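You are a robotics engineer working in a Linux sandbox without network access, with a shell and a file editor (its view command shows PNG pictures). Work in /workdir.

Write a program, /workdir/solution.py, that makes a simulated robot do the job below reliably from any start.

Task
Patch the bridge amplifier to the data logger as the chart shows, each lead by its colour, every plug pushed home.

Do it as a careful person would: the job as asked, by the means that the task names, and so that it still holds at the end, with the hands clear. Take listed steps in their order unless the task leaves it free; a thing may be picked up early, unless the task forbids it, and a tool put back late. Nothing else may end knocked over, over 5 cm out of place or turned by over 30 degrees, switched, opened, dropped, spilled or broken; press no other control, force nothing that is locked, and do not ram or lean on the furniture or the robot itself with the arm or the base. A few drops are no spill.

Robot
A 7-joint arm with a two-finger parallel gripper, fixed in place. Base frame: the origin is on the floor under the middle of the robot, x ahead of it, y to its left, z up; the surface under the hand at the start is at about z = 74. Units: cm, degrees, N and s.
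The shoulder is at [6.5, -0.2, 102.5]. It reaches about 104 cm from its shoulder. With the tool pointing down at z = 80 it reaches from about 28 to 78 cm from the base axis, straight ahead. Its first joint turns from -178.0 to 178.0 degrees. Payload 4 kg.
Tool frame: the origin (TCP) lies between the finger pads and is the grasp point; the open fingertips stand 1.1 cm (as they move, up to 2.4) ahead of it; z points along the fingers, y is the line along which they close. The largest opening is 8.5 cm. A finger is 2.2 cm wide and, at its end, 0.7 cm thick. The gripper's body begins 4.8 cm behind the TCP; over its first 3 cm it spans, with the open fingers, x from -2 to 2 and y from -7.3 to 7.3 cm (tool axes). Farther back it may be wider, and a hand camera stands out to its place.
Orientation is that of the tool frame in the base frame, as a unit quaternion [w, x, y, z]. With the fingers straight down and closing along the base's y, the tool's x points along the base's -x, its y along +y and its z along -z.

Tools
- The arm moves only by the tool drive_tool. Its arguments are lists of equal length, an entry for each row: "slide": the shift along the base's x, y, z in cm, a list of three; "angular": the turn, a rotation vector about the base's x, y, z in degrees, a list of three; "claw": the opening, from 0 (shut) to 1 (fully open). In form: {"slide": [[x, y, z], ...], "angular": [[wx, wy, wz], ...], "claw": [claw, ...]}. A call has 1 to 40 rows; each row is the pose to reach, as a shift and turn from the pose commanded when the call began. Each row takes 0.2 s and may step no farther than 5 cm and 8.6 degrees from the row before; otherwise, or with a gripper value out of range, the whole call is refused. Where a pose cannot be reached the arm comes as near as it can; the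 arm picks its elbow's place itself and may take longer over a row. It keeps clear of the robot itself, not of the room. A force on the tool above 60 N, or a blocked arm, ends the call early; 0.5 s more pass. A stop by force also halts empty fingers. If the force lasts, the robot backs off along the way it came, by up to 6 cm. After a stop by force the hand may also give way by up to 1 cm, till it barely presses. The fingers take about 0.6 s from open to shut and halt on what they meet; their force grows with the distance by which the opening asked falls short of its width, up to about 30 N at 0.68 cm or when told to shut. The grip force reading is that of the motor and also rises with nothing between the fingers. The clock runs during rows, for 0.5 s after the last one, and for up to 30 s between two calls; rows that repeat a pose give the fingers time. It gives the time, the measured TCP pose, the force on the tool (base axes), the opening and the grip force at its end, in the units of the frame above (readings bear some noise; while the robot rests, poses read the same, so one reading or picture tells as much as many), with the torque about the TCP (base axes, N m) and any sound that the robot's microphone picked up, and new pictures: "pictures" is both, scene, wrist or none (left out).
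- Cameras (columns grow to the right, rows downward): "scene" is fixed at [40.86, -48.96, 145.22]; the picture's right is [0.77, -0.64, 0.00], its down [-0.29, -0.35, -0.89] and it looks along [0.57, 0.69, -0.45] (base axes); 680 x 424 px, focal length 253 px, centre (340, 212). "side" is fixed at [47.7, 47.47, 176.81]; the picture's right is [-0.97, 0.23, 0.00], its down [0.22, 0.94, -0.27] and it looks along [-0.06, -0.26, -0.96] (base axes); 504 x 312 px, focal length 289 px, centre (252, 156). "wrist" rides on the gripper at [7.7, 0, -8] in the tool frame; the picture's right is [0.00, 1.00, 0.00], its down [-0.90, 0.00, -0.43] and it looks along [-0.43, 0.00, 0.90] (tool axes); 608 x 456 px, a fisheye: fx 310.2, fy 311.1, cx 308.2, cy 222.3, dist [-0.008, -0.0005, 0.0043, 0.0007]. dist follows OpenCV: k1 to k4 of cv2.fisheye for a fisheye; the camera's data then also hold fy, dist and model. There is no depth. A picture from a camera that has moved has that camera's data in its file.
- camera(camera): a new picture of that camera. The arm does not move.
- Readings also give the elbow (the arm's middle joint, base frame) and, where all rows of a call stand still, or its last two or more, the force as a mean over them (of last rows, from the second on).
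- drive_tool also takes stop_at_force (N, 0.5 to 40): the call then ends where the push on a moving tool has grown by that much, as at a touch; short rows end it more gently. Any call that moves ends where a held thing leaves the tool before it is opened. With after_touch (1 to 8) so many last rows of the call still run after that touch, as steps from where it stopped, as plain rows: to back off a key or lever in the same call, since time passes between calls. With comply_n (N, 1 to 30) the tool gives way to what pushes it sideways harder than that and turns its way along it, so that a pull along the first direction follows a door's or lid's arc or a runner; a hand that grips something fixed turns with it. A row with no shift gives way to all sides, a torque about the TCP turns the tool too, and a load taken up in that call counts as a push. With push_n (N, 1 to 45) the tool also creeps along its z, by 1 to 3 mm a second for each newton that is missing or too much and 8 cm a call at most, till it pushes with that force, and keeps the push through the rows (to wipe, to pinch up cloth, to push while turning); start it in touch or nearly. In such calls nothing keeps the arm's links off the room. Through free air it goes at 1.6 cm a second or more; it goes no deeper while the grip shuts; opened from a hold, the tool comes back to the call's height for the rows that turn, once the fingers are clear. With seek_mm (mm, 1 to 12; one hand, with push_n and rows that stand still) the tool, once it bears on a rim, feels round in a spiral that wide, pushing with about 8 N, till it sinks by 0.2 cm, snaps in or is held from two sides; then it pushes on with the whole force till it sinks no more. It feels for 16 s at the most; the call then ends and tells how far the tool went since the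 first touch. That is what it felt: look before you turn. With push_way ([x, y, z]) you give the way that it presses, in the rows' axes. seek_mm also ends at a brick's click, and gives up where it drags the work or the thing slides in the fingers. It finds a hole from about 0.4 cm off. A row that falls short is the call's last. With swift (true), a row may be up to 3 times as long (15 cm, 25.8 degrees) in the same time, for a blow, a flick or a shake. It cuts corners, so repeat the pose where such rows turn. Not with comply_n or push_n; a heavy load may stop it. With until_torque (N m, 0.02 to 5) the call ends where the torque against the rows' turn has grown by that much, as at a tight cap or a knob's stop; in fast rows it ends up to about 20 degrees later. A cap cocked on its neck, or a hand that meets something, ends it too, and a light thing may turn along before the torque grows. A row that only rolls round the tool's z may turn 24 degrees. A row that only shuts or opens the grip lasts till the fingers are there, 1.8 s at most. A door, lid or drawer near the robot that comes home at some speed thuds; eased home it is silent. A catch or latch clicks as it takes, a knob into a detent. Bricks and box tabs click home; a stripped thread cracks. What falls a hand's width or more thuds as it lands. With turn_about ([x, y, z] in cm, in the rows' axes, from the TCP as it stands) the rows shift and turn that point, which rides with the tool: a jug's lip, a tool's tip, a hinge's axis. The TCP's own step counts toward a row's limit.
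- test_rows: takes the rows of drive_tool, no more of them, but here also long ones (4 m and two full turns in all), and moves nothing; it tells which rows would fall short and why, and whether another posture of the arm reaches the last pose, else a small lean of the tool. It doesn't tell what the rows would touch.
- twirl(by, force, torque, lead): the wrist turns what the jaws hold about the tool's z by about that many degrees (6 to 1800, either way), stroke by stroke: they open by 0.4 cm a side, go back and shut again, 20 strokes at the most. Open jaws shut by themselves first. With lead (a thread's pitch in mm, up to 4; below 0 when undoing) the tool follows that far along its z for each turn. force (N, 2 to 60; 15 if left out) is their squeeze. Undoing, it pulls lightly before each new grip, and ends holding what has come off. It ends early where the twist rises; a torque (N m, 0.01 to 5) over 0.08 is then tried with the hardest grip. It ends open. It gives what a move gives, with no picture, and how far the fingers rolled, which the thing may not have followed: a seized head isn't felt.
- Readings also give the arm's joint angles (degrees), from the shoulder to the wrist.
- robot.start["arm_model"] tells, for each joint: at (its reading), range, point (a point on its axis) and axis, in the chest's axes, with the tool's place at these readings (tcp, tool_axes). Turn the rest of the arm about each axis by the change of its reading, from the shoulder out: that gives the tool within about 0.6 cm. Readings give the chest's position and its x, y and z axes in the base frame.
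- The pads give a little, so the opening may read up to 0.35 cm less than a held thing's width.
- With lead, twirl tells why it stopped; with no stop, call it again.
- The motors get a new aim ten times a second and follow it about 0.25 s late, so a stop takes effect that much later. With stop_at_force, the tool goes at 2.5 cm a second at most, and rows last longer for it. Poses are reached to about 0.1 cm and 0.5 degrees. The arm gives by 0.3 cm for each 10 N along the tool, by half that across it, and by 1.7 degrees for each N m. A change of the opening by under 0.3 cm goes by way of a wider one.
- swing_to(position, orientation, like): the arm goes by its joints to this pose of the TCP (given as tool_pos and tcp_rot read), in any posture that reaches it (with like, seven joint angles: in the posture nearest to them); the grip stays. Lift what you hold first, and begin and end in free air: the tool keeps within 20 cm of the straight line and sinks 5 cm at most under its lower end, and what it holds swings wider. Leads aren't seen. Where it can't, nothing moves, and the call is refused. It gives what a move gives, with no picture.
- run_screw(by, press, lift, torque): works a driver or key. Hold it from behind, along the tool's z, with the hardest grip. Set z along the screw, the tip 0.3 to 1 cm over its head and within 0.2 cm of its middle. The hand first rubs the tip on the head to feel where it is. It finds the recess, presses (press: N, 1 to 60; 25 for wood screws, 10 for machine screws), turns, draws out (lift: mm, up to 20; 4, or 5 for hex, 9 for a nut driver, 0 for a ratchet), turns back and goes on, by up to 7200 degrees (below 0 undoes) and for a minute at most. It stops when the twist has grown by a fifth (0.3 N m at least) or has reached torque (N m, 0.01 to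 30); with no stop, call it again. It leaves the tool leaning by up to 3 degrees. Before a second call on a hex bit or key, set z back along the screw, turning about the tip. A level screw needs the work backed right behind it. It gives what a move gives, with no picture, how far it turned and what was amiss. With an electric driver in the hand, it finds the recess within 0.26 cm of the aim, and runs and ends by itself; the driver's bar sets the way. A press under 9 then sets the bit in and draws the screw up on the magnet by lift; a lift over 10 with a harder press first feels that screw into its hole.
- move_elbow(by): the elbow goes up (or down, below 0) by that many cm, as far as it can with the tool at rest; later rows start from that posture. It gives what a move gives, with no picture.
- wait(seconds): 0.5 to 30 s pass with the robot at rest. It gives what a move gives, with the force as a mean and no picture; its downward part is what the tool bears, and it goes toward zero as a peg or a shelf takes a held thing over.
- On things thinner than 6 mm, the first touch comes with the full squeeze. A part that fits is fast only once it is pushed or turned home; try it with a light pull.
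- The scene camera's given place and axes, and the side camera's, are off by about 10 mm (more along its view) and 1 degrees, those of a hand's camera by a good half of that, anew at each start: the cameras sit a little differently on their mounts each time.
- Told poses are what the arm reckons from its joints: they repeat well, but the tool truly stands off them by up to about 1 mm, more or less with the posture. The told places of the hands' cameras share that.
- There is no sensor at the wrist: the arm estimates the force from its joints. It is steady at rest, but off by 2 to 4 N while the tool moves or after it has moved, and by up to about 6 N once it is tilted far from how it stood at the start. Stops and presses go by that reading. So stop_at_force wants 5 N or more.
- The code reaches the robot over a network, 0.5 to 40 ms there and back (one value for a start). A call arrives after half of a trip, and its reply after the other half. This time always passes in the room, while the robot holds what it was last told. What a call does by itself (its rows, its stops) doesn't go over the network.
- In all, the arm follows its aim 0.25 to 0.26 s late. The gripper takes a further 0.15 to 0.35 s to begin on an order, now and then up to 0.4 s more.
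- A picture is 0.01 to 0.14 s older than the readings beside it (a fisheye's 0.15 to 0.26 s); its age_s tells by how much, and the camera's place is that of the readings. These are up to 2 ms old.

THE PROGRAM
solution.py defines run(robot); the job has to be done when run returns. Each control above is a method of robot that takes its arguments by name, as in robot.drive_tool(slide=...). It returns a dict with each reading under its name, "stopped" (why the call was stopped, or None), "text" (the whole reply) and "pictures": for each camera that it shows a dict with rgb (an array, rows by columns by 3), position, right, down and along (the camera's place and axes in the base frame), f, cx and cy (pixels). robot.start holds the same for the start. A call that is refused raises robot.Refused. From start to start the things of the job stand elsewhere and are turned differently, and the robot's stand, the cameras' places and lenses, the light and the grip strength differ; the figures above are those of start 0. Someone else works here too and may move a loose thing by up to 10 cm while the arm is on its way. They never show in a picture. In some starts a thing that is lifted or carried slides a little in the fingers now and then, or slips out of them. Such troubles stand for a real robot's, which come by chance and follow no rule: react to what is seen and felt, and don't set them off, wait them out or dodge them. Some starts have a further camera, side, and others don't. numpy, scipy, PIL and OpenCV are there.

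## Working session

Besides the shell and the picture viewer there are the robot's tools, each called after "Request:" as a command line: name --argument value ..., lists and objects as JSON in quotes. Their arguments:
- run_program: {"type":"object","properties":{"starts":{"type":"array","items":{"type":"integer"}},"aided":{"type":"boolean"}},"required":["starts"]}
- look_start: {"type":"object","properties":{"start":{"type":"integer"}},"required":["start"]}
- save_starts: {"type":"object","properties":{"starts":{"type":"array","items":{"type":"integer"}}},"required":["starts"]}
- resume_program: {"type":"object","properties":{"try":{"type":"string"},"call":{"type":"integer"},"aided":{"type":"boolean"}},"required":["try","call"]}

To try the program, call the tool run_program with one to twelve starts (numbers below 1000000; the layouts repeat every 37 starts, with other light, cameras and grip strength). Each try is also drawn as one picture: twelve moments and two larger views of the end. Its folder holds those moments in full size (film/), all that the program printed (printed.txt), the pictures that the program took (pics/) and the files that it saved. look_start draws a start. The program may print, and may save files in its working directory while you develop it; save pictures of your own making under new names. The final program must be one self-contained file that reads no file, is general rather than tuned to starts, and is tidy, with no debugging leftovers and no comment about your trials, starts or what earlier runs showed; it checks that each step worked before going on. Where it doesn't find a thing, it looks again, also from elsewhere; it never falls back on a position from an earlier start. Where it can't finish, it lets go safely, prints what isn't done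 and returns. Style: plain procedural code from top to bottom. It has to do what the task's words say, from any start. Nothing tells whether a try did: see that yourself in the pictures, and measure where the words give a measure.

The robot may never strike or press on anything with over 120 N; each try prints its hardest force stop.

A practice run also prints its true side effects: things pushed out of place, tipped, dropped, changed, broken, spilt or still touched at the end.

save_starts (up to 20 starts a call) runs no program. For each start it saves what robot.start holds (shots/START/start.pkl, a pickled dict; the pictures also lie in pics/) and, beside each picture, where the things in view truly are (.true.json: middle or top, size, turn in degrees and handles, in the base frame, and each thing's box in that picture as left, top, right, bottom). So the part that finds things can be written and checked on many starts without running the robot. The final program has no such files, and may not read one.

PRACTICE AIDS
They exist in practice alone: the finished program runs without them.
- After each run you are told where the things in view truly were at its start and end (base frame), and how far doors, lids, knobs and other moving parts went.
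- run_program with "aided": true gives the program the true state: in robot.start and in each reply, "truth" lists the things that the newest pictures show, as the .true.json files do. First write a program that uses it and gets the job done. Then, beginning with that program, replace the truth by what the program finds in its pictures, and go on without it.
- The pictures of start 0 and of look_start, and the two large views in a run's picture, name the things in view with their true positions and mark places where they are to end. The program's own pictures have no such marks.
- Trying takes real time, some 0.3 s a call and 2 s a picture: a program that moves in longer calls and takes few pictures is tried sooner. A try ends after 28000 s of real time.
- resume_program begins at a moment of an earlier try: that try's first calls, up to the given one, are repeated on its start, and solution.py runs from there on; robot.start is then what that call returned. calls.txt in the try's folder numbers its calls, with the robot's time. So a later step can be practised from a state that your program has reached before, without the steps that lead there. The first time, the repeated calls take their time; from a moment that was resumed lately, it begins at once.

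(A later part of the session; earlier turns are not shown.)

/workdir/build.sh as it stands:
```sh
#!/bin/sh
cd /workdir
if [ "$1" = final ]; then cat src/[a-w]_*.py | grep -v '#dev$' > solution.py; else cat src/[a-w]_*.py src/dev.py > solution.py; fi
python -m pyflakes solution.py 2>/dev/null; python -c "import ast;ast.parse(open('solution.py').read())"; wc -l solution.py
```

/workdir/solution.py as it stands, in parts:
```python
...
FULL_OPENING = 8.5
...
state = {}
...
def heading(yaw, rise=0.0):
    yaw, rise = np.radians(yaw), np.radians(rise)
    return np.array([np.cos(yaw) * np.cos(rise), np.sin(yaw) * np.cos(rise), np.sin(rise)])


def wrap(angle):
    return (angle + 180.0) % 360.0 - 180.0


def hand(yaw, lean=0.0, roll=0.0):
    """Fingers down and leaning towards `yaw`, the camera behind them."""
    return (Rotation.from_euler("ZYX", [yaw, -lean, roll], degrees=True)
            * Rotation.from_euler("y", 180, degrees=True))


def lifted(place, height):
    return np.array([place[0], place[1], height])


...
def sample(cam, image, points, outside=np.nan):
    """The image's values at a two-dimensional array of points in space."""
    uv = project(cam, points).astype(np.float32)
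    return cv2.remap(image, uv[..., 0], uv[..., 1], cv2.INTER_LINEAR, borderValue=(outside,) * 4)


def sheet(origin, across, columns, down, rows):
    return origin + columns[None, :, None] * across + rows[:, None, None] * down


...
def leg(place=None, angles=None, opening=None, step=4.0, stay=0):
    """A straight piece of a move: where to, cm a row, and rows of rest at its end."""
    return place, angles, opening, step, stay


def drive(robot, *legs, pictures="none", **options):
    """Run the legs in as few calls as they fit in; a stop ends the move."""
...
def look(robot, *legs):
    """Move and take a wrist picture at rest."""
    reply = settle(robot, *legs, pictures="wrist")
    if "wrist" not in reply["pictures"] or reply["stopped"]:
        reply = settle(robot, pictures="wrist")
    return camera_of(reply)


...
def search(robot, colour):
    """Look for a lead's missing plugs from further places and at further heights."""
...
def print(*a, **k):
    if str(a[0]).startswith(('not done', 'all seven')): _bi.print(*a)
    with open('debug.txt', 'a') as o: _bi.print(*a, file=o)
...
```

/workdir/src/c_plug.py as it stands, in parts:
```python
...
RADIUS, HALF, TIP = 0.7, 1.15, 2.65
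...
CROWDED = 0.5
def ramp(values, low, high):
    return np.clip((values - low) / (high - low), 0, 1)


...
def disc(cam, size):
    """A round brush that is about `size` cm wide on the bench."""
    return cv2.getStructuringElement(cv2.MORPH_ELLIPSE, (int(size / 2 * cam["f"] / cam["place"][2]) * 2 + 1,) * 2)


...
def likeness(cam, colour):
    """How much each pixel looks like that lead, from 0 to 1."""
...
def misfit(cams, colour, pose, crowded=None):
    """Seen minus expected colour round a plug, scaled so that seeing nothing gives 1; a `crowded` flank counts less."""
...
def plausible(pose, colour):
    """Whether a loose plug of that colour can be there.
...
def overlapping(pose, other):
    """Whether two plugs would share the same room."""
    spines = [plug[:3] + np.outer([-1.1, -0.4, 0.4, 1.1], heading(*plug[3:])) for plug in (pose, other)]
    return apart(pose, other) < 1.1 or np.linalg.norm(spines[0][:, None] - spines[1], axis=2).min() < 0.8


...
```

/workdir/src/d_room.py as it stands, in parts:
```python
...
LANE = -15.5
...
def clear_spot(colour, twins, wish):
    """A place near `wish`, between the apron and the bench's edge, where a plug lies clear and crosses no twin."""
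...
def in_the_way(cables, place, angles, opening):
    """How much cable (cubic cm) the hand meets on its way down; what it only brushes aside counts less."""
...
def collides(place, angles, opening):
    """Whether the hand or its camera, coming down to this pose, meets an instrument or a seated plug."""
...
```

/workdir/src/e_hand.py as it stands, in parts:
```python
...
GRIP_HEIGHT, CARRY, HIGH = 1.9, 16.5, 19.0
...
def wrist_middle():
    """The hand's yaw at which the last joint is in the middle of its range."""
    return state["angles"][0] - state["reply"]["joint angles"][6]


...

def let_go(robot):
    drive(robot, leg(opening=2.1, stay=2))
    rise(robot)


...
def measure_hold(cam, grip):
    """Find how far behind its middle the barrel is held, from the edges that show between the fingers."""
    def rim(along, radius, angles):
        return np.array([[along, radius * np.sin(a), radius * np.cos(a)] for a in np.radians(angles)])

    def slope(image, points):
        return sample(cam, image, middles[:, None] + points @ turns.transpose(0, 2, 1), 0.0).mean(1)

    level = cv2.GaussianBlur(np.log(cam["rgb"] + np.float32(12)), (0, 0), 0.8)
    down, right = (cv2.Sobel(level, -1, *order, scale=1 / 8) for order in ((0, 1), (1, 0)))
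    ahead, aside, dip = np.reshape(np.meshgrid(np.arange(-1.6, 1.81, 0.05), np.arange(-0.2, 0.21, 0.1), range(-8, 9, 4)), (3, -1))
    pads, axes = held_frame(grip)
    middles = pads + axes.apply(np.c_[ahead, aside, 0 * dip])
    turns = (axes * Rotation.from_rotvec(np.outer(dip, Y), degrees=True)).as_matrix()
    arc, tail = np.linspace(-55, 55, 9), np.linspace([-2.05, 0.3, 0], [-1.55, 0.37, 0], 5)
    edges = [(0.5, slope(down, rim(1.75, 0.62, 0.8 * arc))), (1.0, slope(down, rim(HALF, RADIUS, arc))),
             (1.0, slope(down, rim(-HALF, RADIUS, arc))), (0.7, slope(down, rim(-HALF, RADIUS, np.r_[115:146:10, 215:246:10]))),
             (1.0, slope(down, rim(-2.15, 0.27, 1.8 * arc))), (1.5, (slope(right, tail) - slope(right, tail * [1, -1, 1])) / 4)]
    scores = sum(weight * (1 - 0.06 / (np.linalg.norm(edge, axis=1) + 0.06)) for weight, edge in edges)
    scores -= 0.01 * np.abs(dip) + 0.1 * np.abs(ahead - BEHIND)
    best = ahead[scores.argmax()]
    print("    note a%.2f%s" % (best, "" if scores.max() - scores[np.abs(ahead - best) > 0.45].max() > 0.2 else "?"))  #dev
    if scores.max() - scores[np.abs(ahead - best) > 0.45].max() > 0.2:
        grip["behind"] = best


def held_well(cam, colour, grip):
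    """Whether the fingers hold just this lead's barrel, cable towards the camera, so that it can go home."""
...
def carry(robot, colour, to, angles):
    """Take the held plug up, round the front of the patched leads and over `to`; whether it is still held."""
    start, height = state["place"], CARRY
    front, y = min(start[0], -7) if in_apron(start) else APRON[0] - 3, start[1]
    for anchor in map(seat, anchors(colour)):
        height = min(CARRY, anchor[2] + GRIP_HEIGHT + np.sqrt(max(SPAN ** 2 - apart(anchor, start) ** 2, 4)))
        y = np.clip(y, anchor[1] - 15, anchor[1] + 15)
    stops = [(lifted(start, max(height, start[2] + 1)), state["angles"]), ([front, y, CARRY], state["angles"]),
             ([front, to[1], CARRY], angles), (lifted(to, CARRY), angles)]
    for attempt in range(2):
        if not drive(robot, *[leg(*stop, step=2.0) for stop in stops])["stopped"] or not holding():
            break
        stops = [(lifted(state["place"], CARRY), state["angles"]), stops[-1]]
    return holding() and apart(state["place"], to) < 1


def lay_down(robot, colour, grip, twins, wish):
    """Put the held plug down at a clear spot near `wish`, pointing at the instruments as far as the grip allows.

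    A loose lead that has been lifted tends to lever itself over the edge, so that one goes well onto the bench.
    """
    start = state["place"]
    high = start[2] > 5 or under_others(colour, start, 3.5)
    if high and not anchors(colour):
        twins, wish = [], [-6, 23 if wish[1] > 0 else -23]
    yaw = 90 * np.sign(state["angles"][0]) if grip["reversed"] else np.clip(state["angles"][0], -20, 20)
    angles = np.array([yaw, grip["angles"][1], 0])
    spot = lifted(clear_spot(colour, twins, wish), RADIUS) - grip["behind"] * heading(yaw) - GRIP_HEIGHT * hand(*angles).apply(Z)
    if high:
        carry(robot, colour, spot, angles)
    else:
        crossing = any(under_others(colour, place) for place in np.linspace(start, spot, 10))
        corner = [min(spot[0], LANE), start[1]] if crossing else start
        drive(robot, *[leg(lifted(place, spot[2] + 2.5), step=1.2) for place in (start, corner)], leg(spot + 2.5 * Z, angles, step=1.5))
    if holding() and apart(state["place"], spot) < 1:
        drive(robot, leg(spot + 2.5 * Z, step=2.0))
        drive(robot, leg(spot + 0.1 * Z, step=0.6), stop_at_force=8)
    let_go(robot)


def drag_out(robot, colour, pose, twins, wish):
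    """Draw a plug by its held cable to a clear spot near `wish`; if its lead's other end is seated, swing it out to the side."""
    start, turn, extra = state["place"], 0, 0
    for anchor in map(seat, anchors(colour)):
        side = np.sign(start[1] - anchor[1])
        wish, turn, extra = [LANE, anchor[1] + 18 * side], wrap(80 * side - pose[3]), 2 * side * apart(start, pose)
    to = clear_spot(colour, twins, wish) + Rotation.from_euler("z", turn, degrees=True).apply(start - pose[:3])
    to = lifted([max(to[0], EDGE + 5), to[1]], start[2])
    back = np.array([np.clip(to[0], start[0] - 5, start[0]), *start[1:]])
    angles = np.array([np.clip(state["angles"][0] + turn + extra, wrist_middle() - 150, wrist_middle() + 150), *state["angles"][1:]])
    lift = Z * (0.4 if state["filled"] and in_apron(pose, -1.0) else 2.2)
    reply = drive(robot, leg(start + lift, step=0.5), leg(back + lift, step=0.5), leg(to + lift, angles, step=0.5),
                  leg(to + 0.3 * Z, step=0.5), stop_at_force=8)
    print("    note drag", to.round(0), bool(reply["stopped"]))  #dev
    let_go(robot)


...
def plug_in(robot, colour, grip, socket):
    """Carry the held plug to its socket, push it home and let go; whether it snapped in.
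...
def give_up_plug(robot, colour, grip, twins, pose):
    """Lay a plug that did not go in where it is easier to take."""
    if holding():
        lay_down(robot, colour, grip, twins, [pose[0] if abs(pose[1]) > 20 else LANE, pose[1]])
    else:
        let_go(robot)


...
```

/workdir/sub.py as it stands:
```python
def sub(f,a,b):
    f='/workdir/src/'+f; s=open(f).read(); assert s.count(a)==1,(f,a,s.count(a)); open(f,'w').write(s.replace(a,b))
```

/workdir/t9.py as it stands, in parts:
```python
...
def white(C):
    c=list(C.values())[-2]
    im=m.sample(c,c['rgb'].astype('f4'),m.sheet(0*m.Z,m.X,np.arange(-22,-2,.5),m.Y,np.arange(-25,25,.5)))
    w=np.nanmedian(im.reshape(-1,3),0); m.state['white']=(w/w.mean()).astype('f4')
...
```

View /workdir/v/a.png

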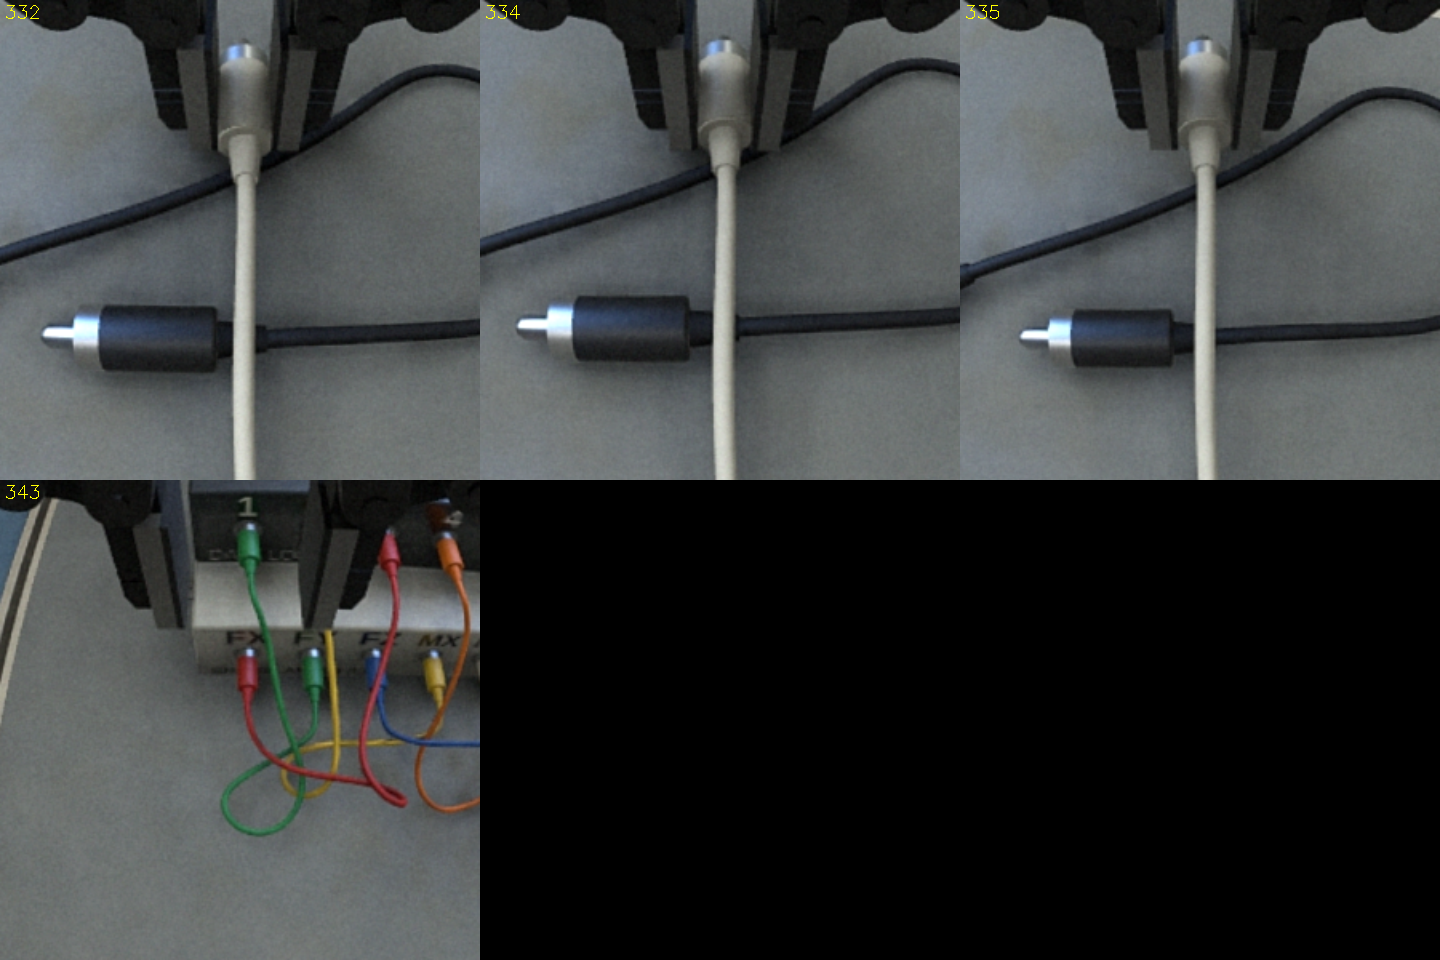

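```bash
cd /workdir && python - <<'E'
from sub import sub
sub('e_hand.py','''def let_go(robot):
    drive(robot, leg(opening=2.1, stay=2))
''','''def let_go(robot, opening=2.1):
    drive(robot, leg(opening=opening, stay=2))
''')
sub('e_hand.py','''        drive(robot, leg(spot + 0.1 * Z, step=0.6), stop_at_force=8)
    let_go(robot)
''','''        drive(robot, leg(spot + 0.1 * Z, step=0.6), stop_at_force=8)
    let_go(robot, 3.2)
''')
E
./build.sh final
cat > lint.py <<'E'
import ast,collections,re
s=open('solution.py').read(); t=ast.parse(s)
loads=collections.Counter(n.id for n in ast.walk(t) if isinstance(n,ast.Name) and isinstance(n.ctx,ast.Load))
for n in t.body:
    names=[n.name] if isinstance(n,ast.FunctionDef) else [m.id for m in ast.walk(n) if isinstance(m,ast.Name) and isinstance(m.ctx,ast.Store)] if isinstance(n,ast.Assign) else [(a.asname or a.name) for a in n.names] if isinstance(n,(ast.Import,ast.ImportFrom)) else []
    for k in names:
        if not loads[k] and k!='run': print('unused global',k)
for f in ast.walk(t):
    if isinstance(f,ast.FunctionDef):
        L={n.id for n in ast.walk(f) if isinstance(n,ast.Name) and isinstance(n.ctx,ast.Load)}
        S={n.id for n in ast.walk(f) if isinstance(n,ast.Name) and isinstance(n.ctx,ast.Store)}|{a.arg for a in f.args.args}
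        for k in S-L-{'_'}: print('unused local',f.name,k)
print(collections.Counter(re.findall(r'state\["(\w+)"\]',s)))
print([l.strip()[:70] for l in s.split('\n') if 'print(' in l or 'open(' in l])
print(collections.Counter(len(l)//10*10 for l in s.split('\n') if len(l)>=110))
print([ (i+1) for i,l in enumerate(s.split('\n')) if re.search(r'trial|earlier|#dev|debug|\bstarts\b',l)])
E
python lint.py; awk 'length>120 {print FILENAME":"FNR": "$0}' src/[a-w]_*.py | grep -v '#dev$'
```

```text
1271 solution.py
unused local carry attempt
unused local drag_out reply
Counter({'place': 27, 'angles': 18, 'plugs': 16, 'filled': 15, 'reply': 10, 'bench': 9, 'heard': 8, 'chart': 8, 'mount': 6, 'setbacks': 6, 'failed': 5, 'ghosts': 4, 'tows': 4, 'opening': 3, 'survey': 3, 'attempts': 3, 'white': 2, 'cleared': 2, 'spread': 2})
['print("chart:", ", ".join(f"{colour} {a[1] + 1} to {b[1] + 1}" for col', 'print("not done: the amplifier and the logger were not found")', 'print("not done: the chart could not be read")', 'print("a move was refused:", refusal)', 'print("not done: " + ", ".join(missing) if missing else "all seven lea']
Counter({110: 56, 120: 27, 130: 13})
[]
src/b_reading.py:8: BAR_COLOURS = {"red": (0.85, 0.2, 0.2), "orange": (1.0, 0.5, 0.15), "yellow": (0.95, 0.85, 0.25), "green": (0.2, 0.62, 0.33),
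src/b_reading.py:20:     patch = cv2.GaussianBlur(cv2.resize(patch[y:y + h, x:x + w], (48, 24), interpolation=cv2.INTER_AREA), (0, 0), 1.2).ravel()
src/c_plug.py:39:     """The logarithm of how much darker each pixel is than the bench close by, which may be in shade; a blue sheen is left out."""
src/c_plug.py:76:             like = np.minimum(ramp(cv2.morphologyEx(light, cv2.MORPH_TOPHAT, disc(cam, 1.8)), 0.1, 0.25), likeness(cam, colour))
src/c_plug.py:78:             like = np.minimum(ramp(cv2.morphologyEx(light, cv2.MORPH_BLACKHAT, disc(cam, 1.8)), 0.3, 0.55), ramp(light, -0.45, -0.75))
src/c_plug.py:109:         seen = sample(cam, likeness(cam, colour), sheet(pose[:3], side / np.linalg.norm(side), across, axis, along), 0.0)
src/c_plug.py:117:     nose = sheet(pose[:3] + 0.2 * Z, heading(pose[3] + 90), np.arange(-0.4, 0.5, 0.1), heading(*pose[3:]), np.arange(1.0, 3.0, 0.1))
src/c_plug.py:132:         slopes = np.array([misfit(cams, colour, pose + d, crowded) - misfit(cams, colour, pose - d, crowded) for d in steps]) / 2
src/c_plug.py:133:         change = np.linalg.solve(slopes @ slopes.T + 1e-4 * np.eye(len(free)), -slopes @ misfit(cams, colour, pose, crowded))
src/c_plug.py:183:         fits.append(np.maximum(*(cv2.filter2D(like, -1, pattern * np.where(flank, CROWDED ** 2, 1)) for flank in flanks)))
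src/c_plug.py:195:     pose = max((fit_plug([cam], colour, pose + [0, 0, 0, turn, 0], [0, 1, 3]) for turn in (0, 180)), key=lambda fit: fit[1])[0]
src/c_plug.py:209:     It is not at a seated one, in an instrument or at a place searched in vain; the amplifier's bright edges do not count as white.
src/c_plug.py:234:         if any(apart(pose, on_level(cam, other[:3], level)) < 1.2 and abs(wrap(pose[3] - other[3])) < 40 for other in seated):
src/c_plug.py:242:         if score > max([0.55] + [rival for other, rival in found if overlapping(pose, other)]) and plausible(pose, colour):
src/d_room.py:40:     gaps = [np.maximum(straight_run(like, [*narrow, *-narrow]), straight_run(like, [*wide, *-wide])) - like for like in maps]
src/d_room.py:96:     flat = sheet(lifted(pose, 0), heading(pose[3]), np.arange(-16, 8, 0.25), heading(pose[3] + 90), np.arange(-9, 9, 0.25)).reshape(-1, 3)
src/e_hand.py:58:     entry, place = (pose[:3] + along * heading(pose[3], tilt) - GRIP_HEIGHT * hand(*angles).apply(Z) for along in (first, last))
src/e_hand.py:79:             if abs(yaw - middle) > 155 or collides(entry, angles, grip["wide"]) or collides(place, angles, grip["wide"]):
src/e_hand.py:81:             cost += skew_cost + in_the_way(cables, entry, angles, grip["opening"]) + 0.25 * in_the_way(cables, place, angles, grip["wide"])
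src/e_hand.py:118:     ahead, aside, dip = np.reshape(np.meshgrid(np.arange(-1.6, 1.81, 0.05), np.arange(-0.2, 0.21, 0.1), range(-8, 9, 4)), (3, -1))
src/e_hand.py:124:              (1.0, slope(down, rim(-HALF, RADIUS, arc))), (0.7, slope(down, rim(-HALF, RADIUS, np.r_[115:146:10, 215:246:10]))),
src/e_hand.py:125:              (1.0, slope(down, rim(-2.15, 0.27, 1.8 * arc))), (1.5, (slope(right, tail) - slope(right, tail * [1, -1, 1])) / 4)]
src/e_hand.py:150:     """Lower the open fingers to the plug, at first `aside` of it, nudging away what they land on; whether they got there."""
src/e_hand.py:159:         drive(robot, leg(opening=opening + 1.6, stay=3), leg(lifted(entry, state["place"][2] + 0.2), angles), leg(opening=opening, stay=3))
src/e_hand.py:214:     spot = lifted(clear_spot(colour, twins, wish), RADIUS) - grip["behind"] * heading(yaw) - GRIP_HEIGHT * hand(*angles).apply(Z)
src/e_hand.py:220:         drive(robot, *[leg(lifted(place, spot[2] + 2.5), step=1.2) for place in (start, corner)], leg(spot + 2.5 * Z, angles, step=1.5))
src/e_hand.py:228:     """Draw a plug by its held cable to a clear spot near `wish`; if its lead's other end is seated, swing it out to the side."""
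src/e_hand.py:236:     angles = np.array([np.clip(state["angles"][0] + turn + extra, wrist_middle() - 150, wrist_middle() + 150), *state["angles"][1:]])
src/e_hand.py:254:             reply = drive(robot, leg(touch + depth * X, angles, stay=1), leg(touch + 2.0 * X, step=0.3), stop_at_force=24)
src/e_hand.py:275:             drive(robot, leg(ready, step=1.0), leg(lifted(ready, CARRY), step=1.5), leg(lifted(ready + aside * Y, CARRY)))
src/e_hand.py:278:         cam = look(robot, leg(ready + aside * Y + 2 * Z, angles, step=1.5), leg(ready + 2 * Z, step=1.0), leg(ready, step=1.0))
src/e_hand.py:320:     elif not (held_well(look(robot, leg(state["place"] + 1.5 * Z, step=0.7)), colour, grip) and plug_in(robot, colour, grip, socket)):
src/e_hand.py:336:     drive(robot, *[leg(place, step=2.0) for place in (state["place"] + 2 * Z, clear, lifted(clear, CARRY), [LANE, clear[1], CARRY + 4])],
src/f_job.py:27:     """Look at the panels from several sides: strike off sockets that have lost their plugs, reseat those that stand out."""
src/f_job.py:73:     A lead's bend springs shut, so the second plug follows the first into the apron unless it lies well out to its own side.
src/f_job.py:166:     state.update(reply=robot.start, mount=np.zeros(6), opening=FULL_OPENING, filled={}, failed=[], ghosts=[], heard=set(), tows=0)
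```

```bash
cd /workdir && cp solution.py old/final_before_wrap.py && python - <<'E'
from sub import sub
R,P,D,H,J='b_reading.py','c_plug.py','d_room.py','e_hand.py','f_job.py'
def brk(f,before,after,indent):
    sub(f,before+' '+after,before+'\n'+' '*indent+after)
sub(R,''' "yellow": (0.95, 0.85, 0.25), "green": (0.2, 0.62, 0.33),
               "blue": (0.2, 0.38, 0.8), "white": (1.0, 1.0, 1.0), "black"''',''' "yellow": (0.95, 0.85, 0.25),
               "green": (0.2, 0.62, 0.33), "blue": (0.2, 0.38, 0.8), "white": (1.0, 1.0, 1.0),
               "black"''')
sub(R,'''    patch = cv2.GaussianBlur(cv2.resize(patch[y:y + h, x:x + w], (48, 24), interpolation=cv2.INTER_AREA), (0, 0), 1.2).ravel()
''','''    patch = cv2.resize(patch[y:y + h, x:x + w], (48, 24), interpolation=cv2.INTER_AREA)
    patch = cv2.GaussianBlur(patch, (0, 0), 1.2).ravel()
''')
sub(P,'''"""The logarithm of how much darker each pixel is than the bench close by, which may be in shade; a blue sheen is left out."""''',
 '''"""The logarithm of how much darker each pixel is than the bench close by, leaving out a blue sheen."""''')
sub(P,'''            like = np.minimum(ramp(cv2.morphologyEx(light, cv2.MORPH_TOPHAT, disc(cam, 1.8)), 0.1, 0.25), likeness(cam, colour))
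''','''            ridge = cv2.morphologyEx(light, cv2.MORPH_TOPHAT, disc(cam, 1.8))
            like = np.minimum(ramp(ridge, 0.1, 0.25), likeness(cam, colour))
''')
sub(P,'''            like = np.minimum(ramp(cv2.morphologyEx(light, cv2.MORPH_BLACKHAT, disc(cam, 1.8)), 0.3, 0.55), ramp(light, -0.45, -0.75))
''','''            groove = cv2.morphologyEx(light, cv2.MORPH_BLACKHAT, disc(cam, 1.8))
            like = np.minimum(ramp(groove, 0.3, 0.55), ramp(light, -0.45, -0.75))
''')
sub(P,'''        seen = sample(cam, likeness(cam, colour), sheet(pose[:3], side / np.linalg.norm(side), across, axis, along), 0.0)
''','''        window = sheet(pose[:3], side / np.linalg.norm(side), across, axis, along)
        seen = sample(cam, likeness(cam, colour), window, 0.0)
''')
brk(P,'np.arange(-0.4, 0.5, 0.1),','heading(*pose[3:]), np.arange(1.0',17)
brk(P,'misfit(cams, colour, pose - d, crowded)','for d in steps',27)
sub(P,'''        change = np.linalg.solve(slopes @ slopes.T + 1e-4 * np.eye(len(free)), -slopes @ misfit(cams, colour, pose, crowded))
''','''        errors = misfit(cams, colour, pose, crowded)
        change = np.linalg.solve(slopes @ slopes.T + 1e-4 * np.eye(len(free)), -slopes @ errors)
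''')
brk(P,'np.where(flank, CROWDED ** 2, 1))','for flank in flanks',33)
brk(P,'for turn in (0, 180)),','key=lambda fit',15)
sub(P,'''    It is not at a seated one, in an instrument or at a place searched in vain; the amplifier's bright edges do not count as white.
''','''    It is not at a seated one, in an instrument or at a place searched in vain.
    Nor is it a white one on the amplifier, whose bright edges look the same.
''')
brk(P,'abs(wrap(pose[3] - other[3])) < 40','for other in seated',15)
sub(P,'''        if score > max([0.55] + [rival for other, rival in found if overlapping(pose, other)]) and plausible(pose, colour):
''','''        rivals = [rival for other, rival in found if overlapping(pose, other)]
        if score > max([0.55] + rivals) and plausible(pose, colour):
''')
brk(D,'[*wide, *-wide])) - like','for like in maps]',12)
brk(D,'np.arange(-16, 8, 0.25),','heading(pose[3] + 90), np.arange(-9',17)
brk(H,'GRIP_HEIGHT * hand(*angles).apply(Z)','for along in (first, last)',20)
sub(H,'''collides(entry, angles, grip["wide"]) or collides(place, angles, grip["wide"]):''','''any(collides(at, angles, grip["wide"]) for at in (entry, place)):''')
sub(H,'''grip["opening"]) + 0.25 * in_the_way(cables, place, angles, grip["wide"])
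''','''grip["opening"])
            cost += 0.25 * in_the_way(cables, place, angles, grip["wide"])
''')
sub(H,'''    ahead, aside, dip = np.reshape(np.meshgrid(np.arange(-1.6, 1.81, 0.05), np.arange(-0.2, 0.21, 0.1), range(-8, 9, 4)), (3, -1))
''','''    holds = np.meshgrid(np.arange(-1.6, 1.81, 0.05), np.arange(-0.2, 0.21, 0.1), range(-8, 9, 4))
    ahead, aside, dip = np.reshape(holds, (3, -1))
''')
brk(H,'(0.5, slope(down, rim(1.75, 0.62, 0.8 * arc))),','(1.0, slope(down, rim(HALF',13)
brk(H,'(1.0, slope(down, rim(-HALF, RADIUS, arc))),','(0.7, slope',13)
brk(H,'1.8 * arc))),','(1.5, (slope',13)
sub(H,'''"""Lower the open fingers to the plug, at first `aside` of it, nudging away what they land on; whether they got there."""''',
 '''"""Lower the open fingers, at first `aside` of the plug, nudging away what they land on; whether they got there."""''')
brk(H,'state["place"][2] + 0.2), angles),','leg(opening=opening, stay=3)',14)
sub(H,'''    spot = lifted(clear_spot(colour, twins, wish), RADIUS) - grip["behind"] * heading(yaw) - GRIP_HEIGHT * hand(*angles).apply(Z)
''','''    middle = lifted(clear_spot(colour, twins, wish), RADIUS)
    spot = middle - grip["behind"] * heading(yaw) - GRIP_HEIGHT * hand(*angles).apply(Z)
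''')
brk(H,'for place in (start, corner)],','leg(spot + 2.5',14)
sub(H,'''"""Draw a plug by its held cable to a clear spot near `wish`; if its lead's other end is seated, swing it out to the side."""''',
 '''"""Draw a plug by its held cable to a clear spot near `wish`, or out to the side if its other end is seated."""''')
sub(H,'''    angles = np.array([np.clip(state["angles"][0] + turn + extra, wrist_middle() - 150, wrist_middle() + 150), *state["angles"][1:]])
''','''    yaw = np.clip(state["angles"][0] + turn + extra, wrist_middle() - 150, wrist_middle() + 150)
    angles = np.array([yaw, *state["angles"][1:]])
''')
sub(H,'''    reply = drive(robot, leg(start + lift, step=0.5), leg(back + lift, step=0.5), leg(to + lift, angles, step=0.5),
                  leg(to + 0.3 * Z, step=0.5), stop_at_force=8)
    print("    note drag", to.round(0), bool(reply["stopped"]))  #dev
''','''    drive(robot, leg(start + lift, step=0.5), leg(back + lift, step=0.5), leg(to + lift, angles, step=0.5),
          leg(to + 0.3 * Z, step=0.5), stop_at_force=8)
    print("    note drag", to.round(0), bool(state["reply"]["stopped"]))  #dev
''')
brk(H,'leg(touch + 2.0 * X, step=0.3),','stop_at_force=24',26)
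brk(H,'leg(lifted(ready, CARRY), step=1.5),','leg(lifted(ready + aside',18)
brk(H,'leg(ready + 2 * Z, step=1.0),','leg(ready, step=1.0))',19)
sub(H,'''    elif not (held_well(look(robot, leg(state["place"] + 1.5 * Z, step=0.7)), colour, grip) and plug_in(robot, colour, grip, socket)):
        give_up_plug(robot, colour, grip, twins, seen)
        return False
''','''    else:
        cam = look(robot, leg(state["place"] + 1.5 * Z, step=0.7))
        if not (held_well(cam, colour, grip) and plug_in(robot, colour, grip, socket)):
            give_up_plug(robot, colour, grip, twins, seen)
            return False
''')
sub(H,'''    drive(robot, *[leg(place, step=2.0) for place in (state["place"] + 2 * Z, clear, lifted(clear, CARRY), [LANE, clear[1], CARRY + 4])],
''','''    way_up = (state["place"] + 2 * Z, clear, lifted(clear, CARRY), [LANE, clear[1], CARRY + 4])
    drive(robot, *[leg(place, step=2.0) for place in way_up],
''')
sub(H,'''    for attempt in range(2):
        if not drive''','''    for _ in range(2):
        if not drive''')
sub(J,'''"""Look at the panels from several sides: strike off sockets that have lost their plugs, reseat those that stand out."""''',
 '''"""Look at the panels from several sides: strike off empty sockets, and reseat plugs that stand out."""''')
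sub(J,'''    A lead's bend springs shut, so the second plug follows the first into the apron unless it lies well out to its own side.
''','''    A lead's bend springs shut, so the second plug follows the first into the apron
    unless it lies well out to its own side.
''')
brk(J,'opening=FULL_OPENING,','filled={}',17)
E
./build.sh final; python lint.py; awk 'length>120 {print FILENAME":"FNR": "$0}' solution.py; python - <<'E'
import ast,difflib
a,b=[ast.unparse(ast.parse(open(f).read())).split('\n') for f in ('old/final_before_wrap.py','solution.py')]
print('\n'.join(l[:190] for l in difflib.unified_diff(a,b,n=0,lineterm='') if not l.startswith('@@')))
E
```

```text
1304 solution.py
Counter({'place': 27, 'angles': 18, 'plugs': 16, 'filled': 15, 'reply': 10, 'bench': 9, 'heard': 8, 'chart': 8, 'mount': 6, 'setbacks': 6, 'failed': 5, 'ghosts': 4, 'tows': 4, 'opening': 3, 'survey': 3, 'attempts': 3, 'white': 2, 'cleared': 2, 'spread': 2})
['print("chart:", ", ".join(f"{colour} {a[1] + 1} to {b[1] + 1}" for col', 'print("not done: the amplifier and the logger were not found")', 'print("not done: the chart could not be read")', 'print("a move was refused:", refusal)', 'print("not done: " + ", ".join(missing) if missing else "all seven lea']
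Counter({110: 57, 120: 4})
[]
--- 
+++ 
-    patch = cv2.GaussianBlur(cv2.resize(patch[y:y + h, x:x + w], (48, 24), interpolation=cv2.INTER_AREA), (0, 0), 1.2).ravel()
+    patch = cv2.resize(patch[y:y + h, x:x + w], (48, 24), interpolation=cv2.INTER_AREA)
+    patch = cv2.GaussianBlur(patch, (0, 0), 1.2).ravel()
-    """The logarithm of how much darker each pixel is than the bench close by, which may be in shade; a blue sheen is left out."""
+    """The logarithm of how much darker each pixel is than the bench close by, leaving out a blue sheen."""
-            like = np.minimum(ramp(cv2.morphologyEx(light, cv2.MORPH_TOPHAT, disc(cam, 1.8)), 0.1, 0.25), likeness(cam, colour))
+            ridge = cv2.morphologyEx(light, cv2.MORPH_TOPHAT, disc(cam, 1.8))
+            like = np.minimum(ramp(ridge, 0.1, 0.25), likeness(cam, colour))
-            like = np.minimum(ramp(cv2.morphologyEx(light, cv2.MORPH_BLACKHAT, disc(cam, 1.8)), 0.3, 0.55), ramp(light, -0.45, -0.75))
+            groove = cv2.morphologyEx(light, cv2.MORPH_BLACKHAT, disc(cam, 1.8))
+            like = np.minimum(ramp(groove, 0.3, 0.55), ramp(light, -0.45, -0.75))
-        seen = sample(cam, likeness(cam, colour), sheet(pose[:3], side / np.linalg.norm(side), across, axis, along), 0.0)
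+        window = sheet(pose[:3], side / np.linalg.norm(side), across, axis, along)
+        seen = sample(cam, likeness(cam, colour), window, 0.0)
-        change = np.linalg.solve(slopes @ slopes.T + 0.0001 * np.eye(len(free)), -slopes @ misfit(cams, colour, pose, crowded))
+        errors = misfit(cams, colour, pose, crowded)
+        change = np.linalg.solve(slopes @ slopes.T + 0.0001 * np.eye(len(free)), -slopes @ errors)
-    It is not at a seated one, in an instrument or at a place searched in vain; the amplifier's bright edges do not count as white.
+    It is not at a seated one, in an instrument or at a place searched in vain.
+    Nor is it a white one on the amplifier, whose bright edges look the same.
-        if score > max([0.55] + [rival for other, rival in found if overlapping(pose, other)]) and plausible(pose, colour):
+        rivals = [rival for other, rival in found if overlapping(pose, other)]
+        if score > max([0.55] + rivals) and plausible(pose, colour):
-            if abs(yaw - middle) > 155 or collides(entry, angles, grip['wide']) or collides(place, angles, grip['wide']):
+            if abs(yaw - middle) > 155 or any((collides(at, angles, grip['wide']) for at in (entry, place))):
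-            cost += skew_cost + in_the_way(cables, entry, angles, grip['opening']) + 0.25 * in_the_way(cables, place, angles, grip['wide'])
+            cost += skew_cost + in_the_way(cables, entry, angles, grip['opening'])
+            cost += 0.25 * in_the_way(cables, place, angles, grip['wide'])
-    ahead, aside, dip = np.reshape(np.meshgrid(np.arange(-1.6, 1.81, 0.05), np.arange(-0.2, 0.21, 0.1), range(-8, 9, 4)), (3, -1))
+    holds = np.meshgrid(np.arange(-1.6, 1.81, 0.05), np.arange(-0.2, 0.21, 0.1), range(-8, 9, 4))
+    ahead, aside, dip = np.reshape(holds, (3, -1))
-    """Lower the open fingers to the plug, at first `aside` of it, nudging away what they land on; whether they got there."""
+    """Lower the open fingers, at first `aside` of the plug, nudging away what they land on; whether they got there."""
-    for attempt in range(2):
+    for _ in range(2):
-    spot = lifted(clear_spot(colour, twins, wish), RADIUS) - grip['behind'] * heading(yaw) - GRIP_HEIGHT * hand(*angles).apply(Z)
+    middle = lifted(clear_spot(colour, twins, wish), RADIUS)
+    spot = middle - grip['behind'] * heading(yaw) - GRIP_HEIGHT * hand(*angles).apply(Z)
-    """Draw a plug by its held cable to a clear spot near `wish`; if its lead's other end is seated, swing it out to the side."""
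+    """Draw a plug by its held cable to a clear spot near `wish`, or out to the side if its other end is seated."""
-    angles = np.array([np.clip(state['angles'][0] + turn + extra, wrist_middle() - 150, wrist_middle() + 150), *state['angles'][1:]])
+    yaw = np.clip(state['angles'][0] + turn + extra, wrist_middle() - 150, wrist_middle() + 150)
+    angles = np.array([yaw, *state['angles'][1:]])
-    reply = drive(robot, leg(start + lift, step=0.5), leg(back + lift, step=0.5), leg(to + lift, angles, step=0.5), leg(to + 0.3 * Z, step=0.5), stop_at_force=8)
+    drive(robot, leg(start + lift, step=0.5), leg(back + lift, step=0.5), leg(to + lift, angles, step=0.5), leg(to + 0.3 * Z, step=0.5), stop_at_force=8)
-    elif not (held_well(look(robot, leg(state['place'] + 1.5 * Z, step=0.7)), colour, grip) and plug_in(robot, colour, grip, socket)):
-        give_up_plug(robot, colour, grip, twins, seen)
-        return False
+    else:
+        cam = look(robot, leg(state['place'] + 1.5 * Z, step=0.7))
+        if not (held_well(cam, colour, grip) and plug_in(robot, colour, grip, socket)):
+            give_up_plug(robot, colour, grip, twins, seen)
+            return False
-    drive(robot, *[leg(place, step=2.0) for place in (state['place'] + 2 * Z, clear, lifted(clear, CARRY), [LANE, clear[1], CARRY + 4])], leg([LANE, clear[1], LEAD + 4], angles + [0, 35, 0]
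+    way_up = (state['place'] + 2 * Z, clear, lifted(clear, CARRY), [LANE, clear[1], CARRY + 4])
+    drive(robot, *[leg(place, step=2.0) for place in way_up], leg([LANE, clear[1], LEAD + 4], angles + [0, 35, 0], step=2.0), leg(lifted(spot, LEAD + 4), step=1.5, stay=8), leg(lifted(spot,
-    """Look at the panels from several sides: strike off sockets that have lost their plugs, reseat those that stand out."""
+    """Look at the panels from several sides: strike off empty sockets, and reseat plugs that stand out."""
-    A lead's bend springs shut, so the second plug follows the first into the apron unless it lies well out to its own side.
+    A lead's bend springs shut, so the second plug follows the first into the apron
+    unless it lies well out to its own side.
```

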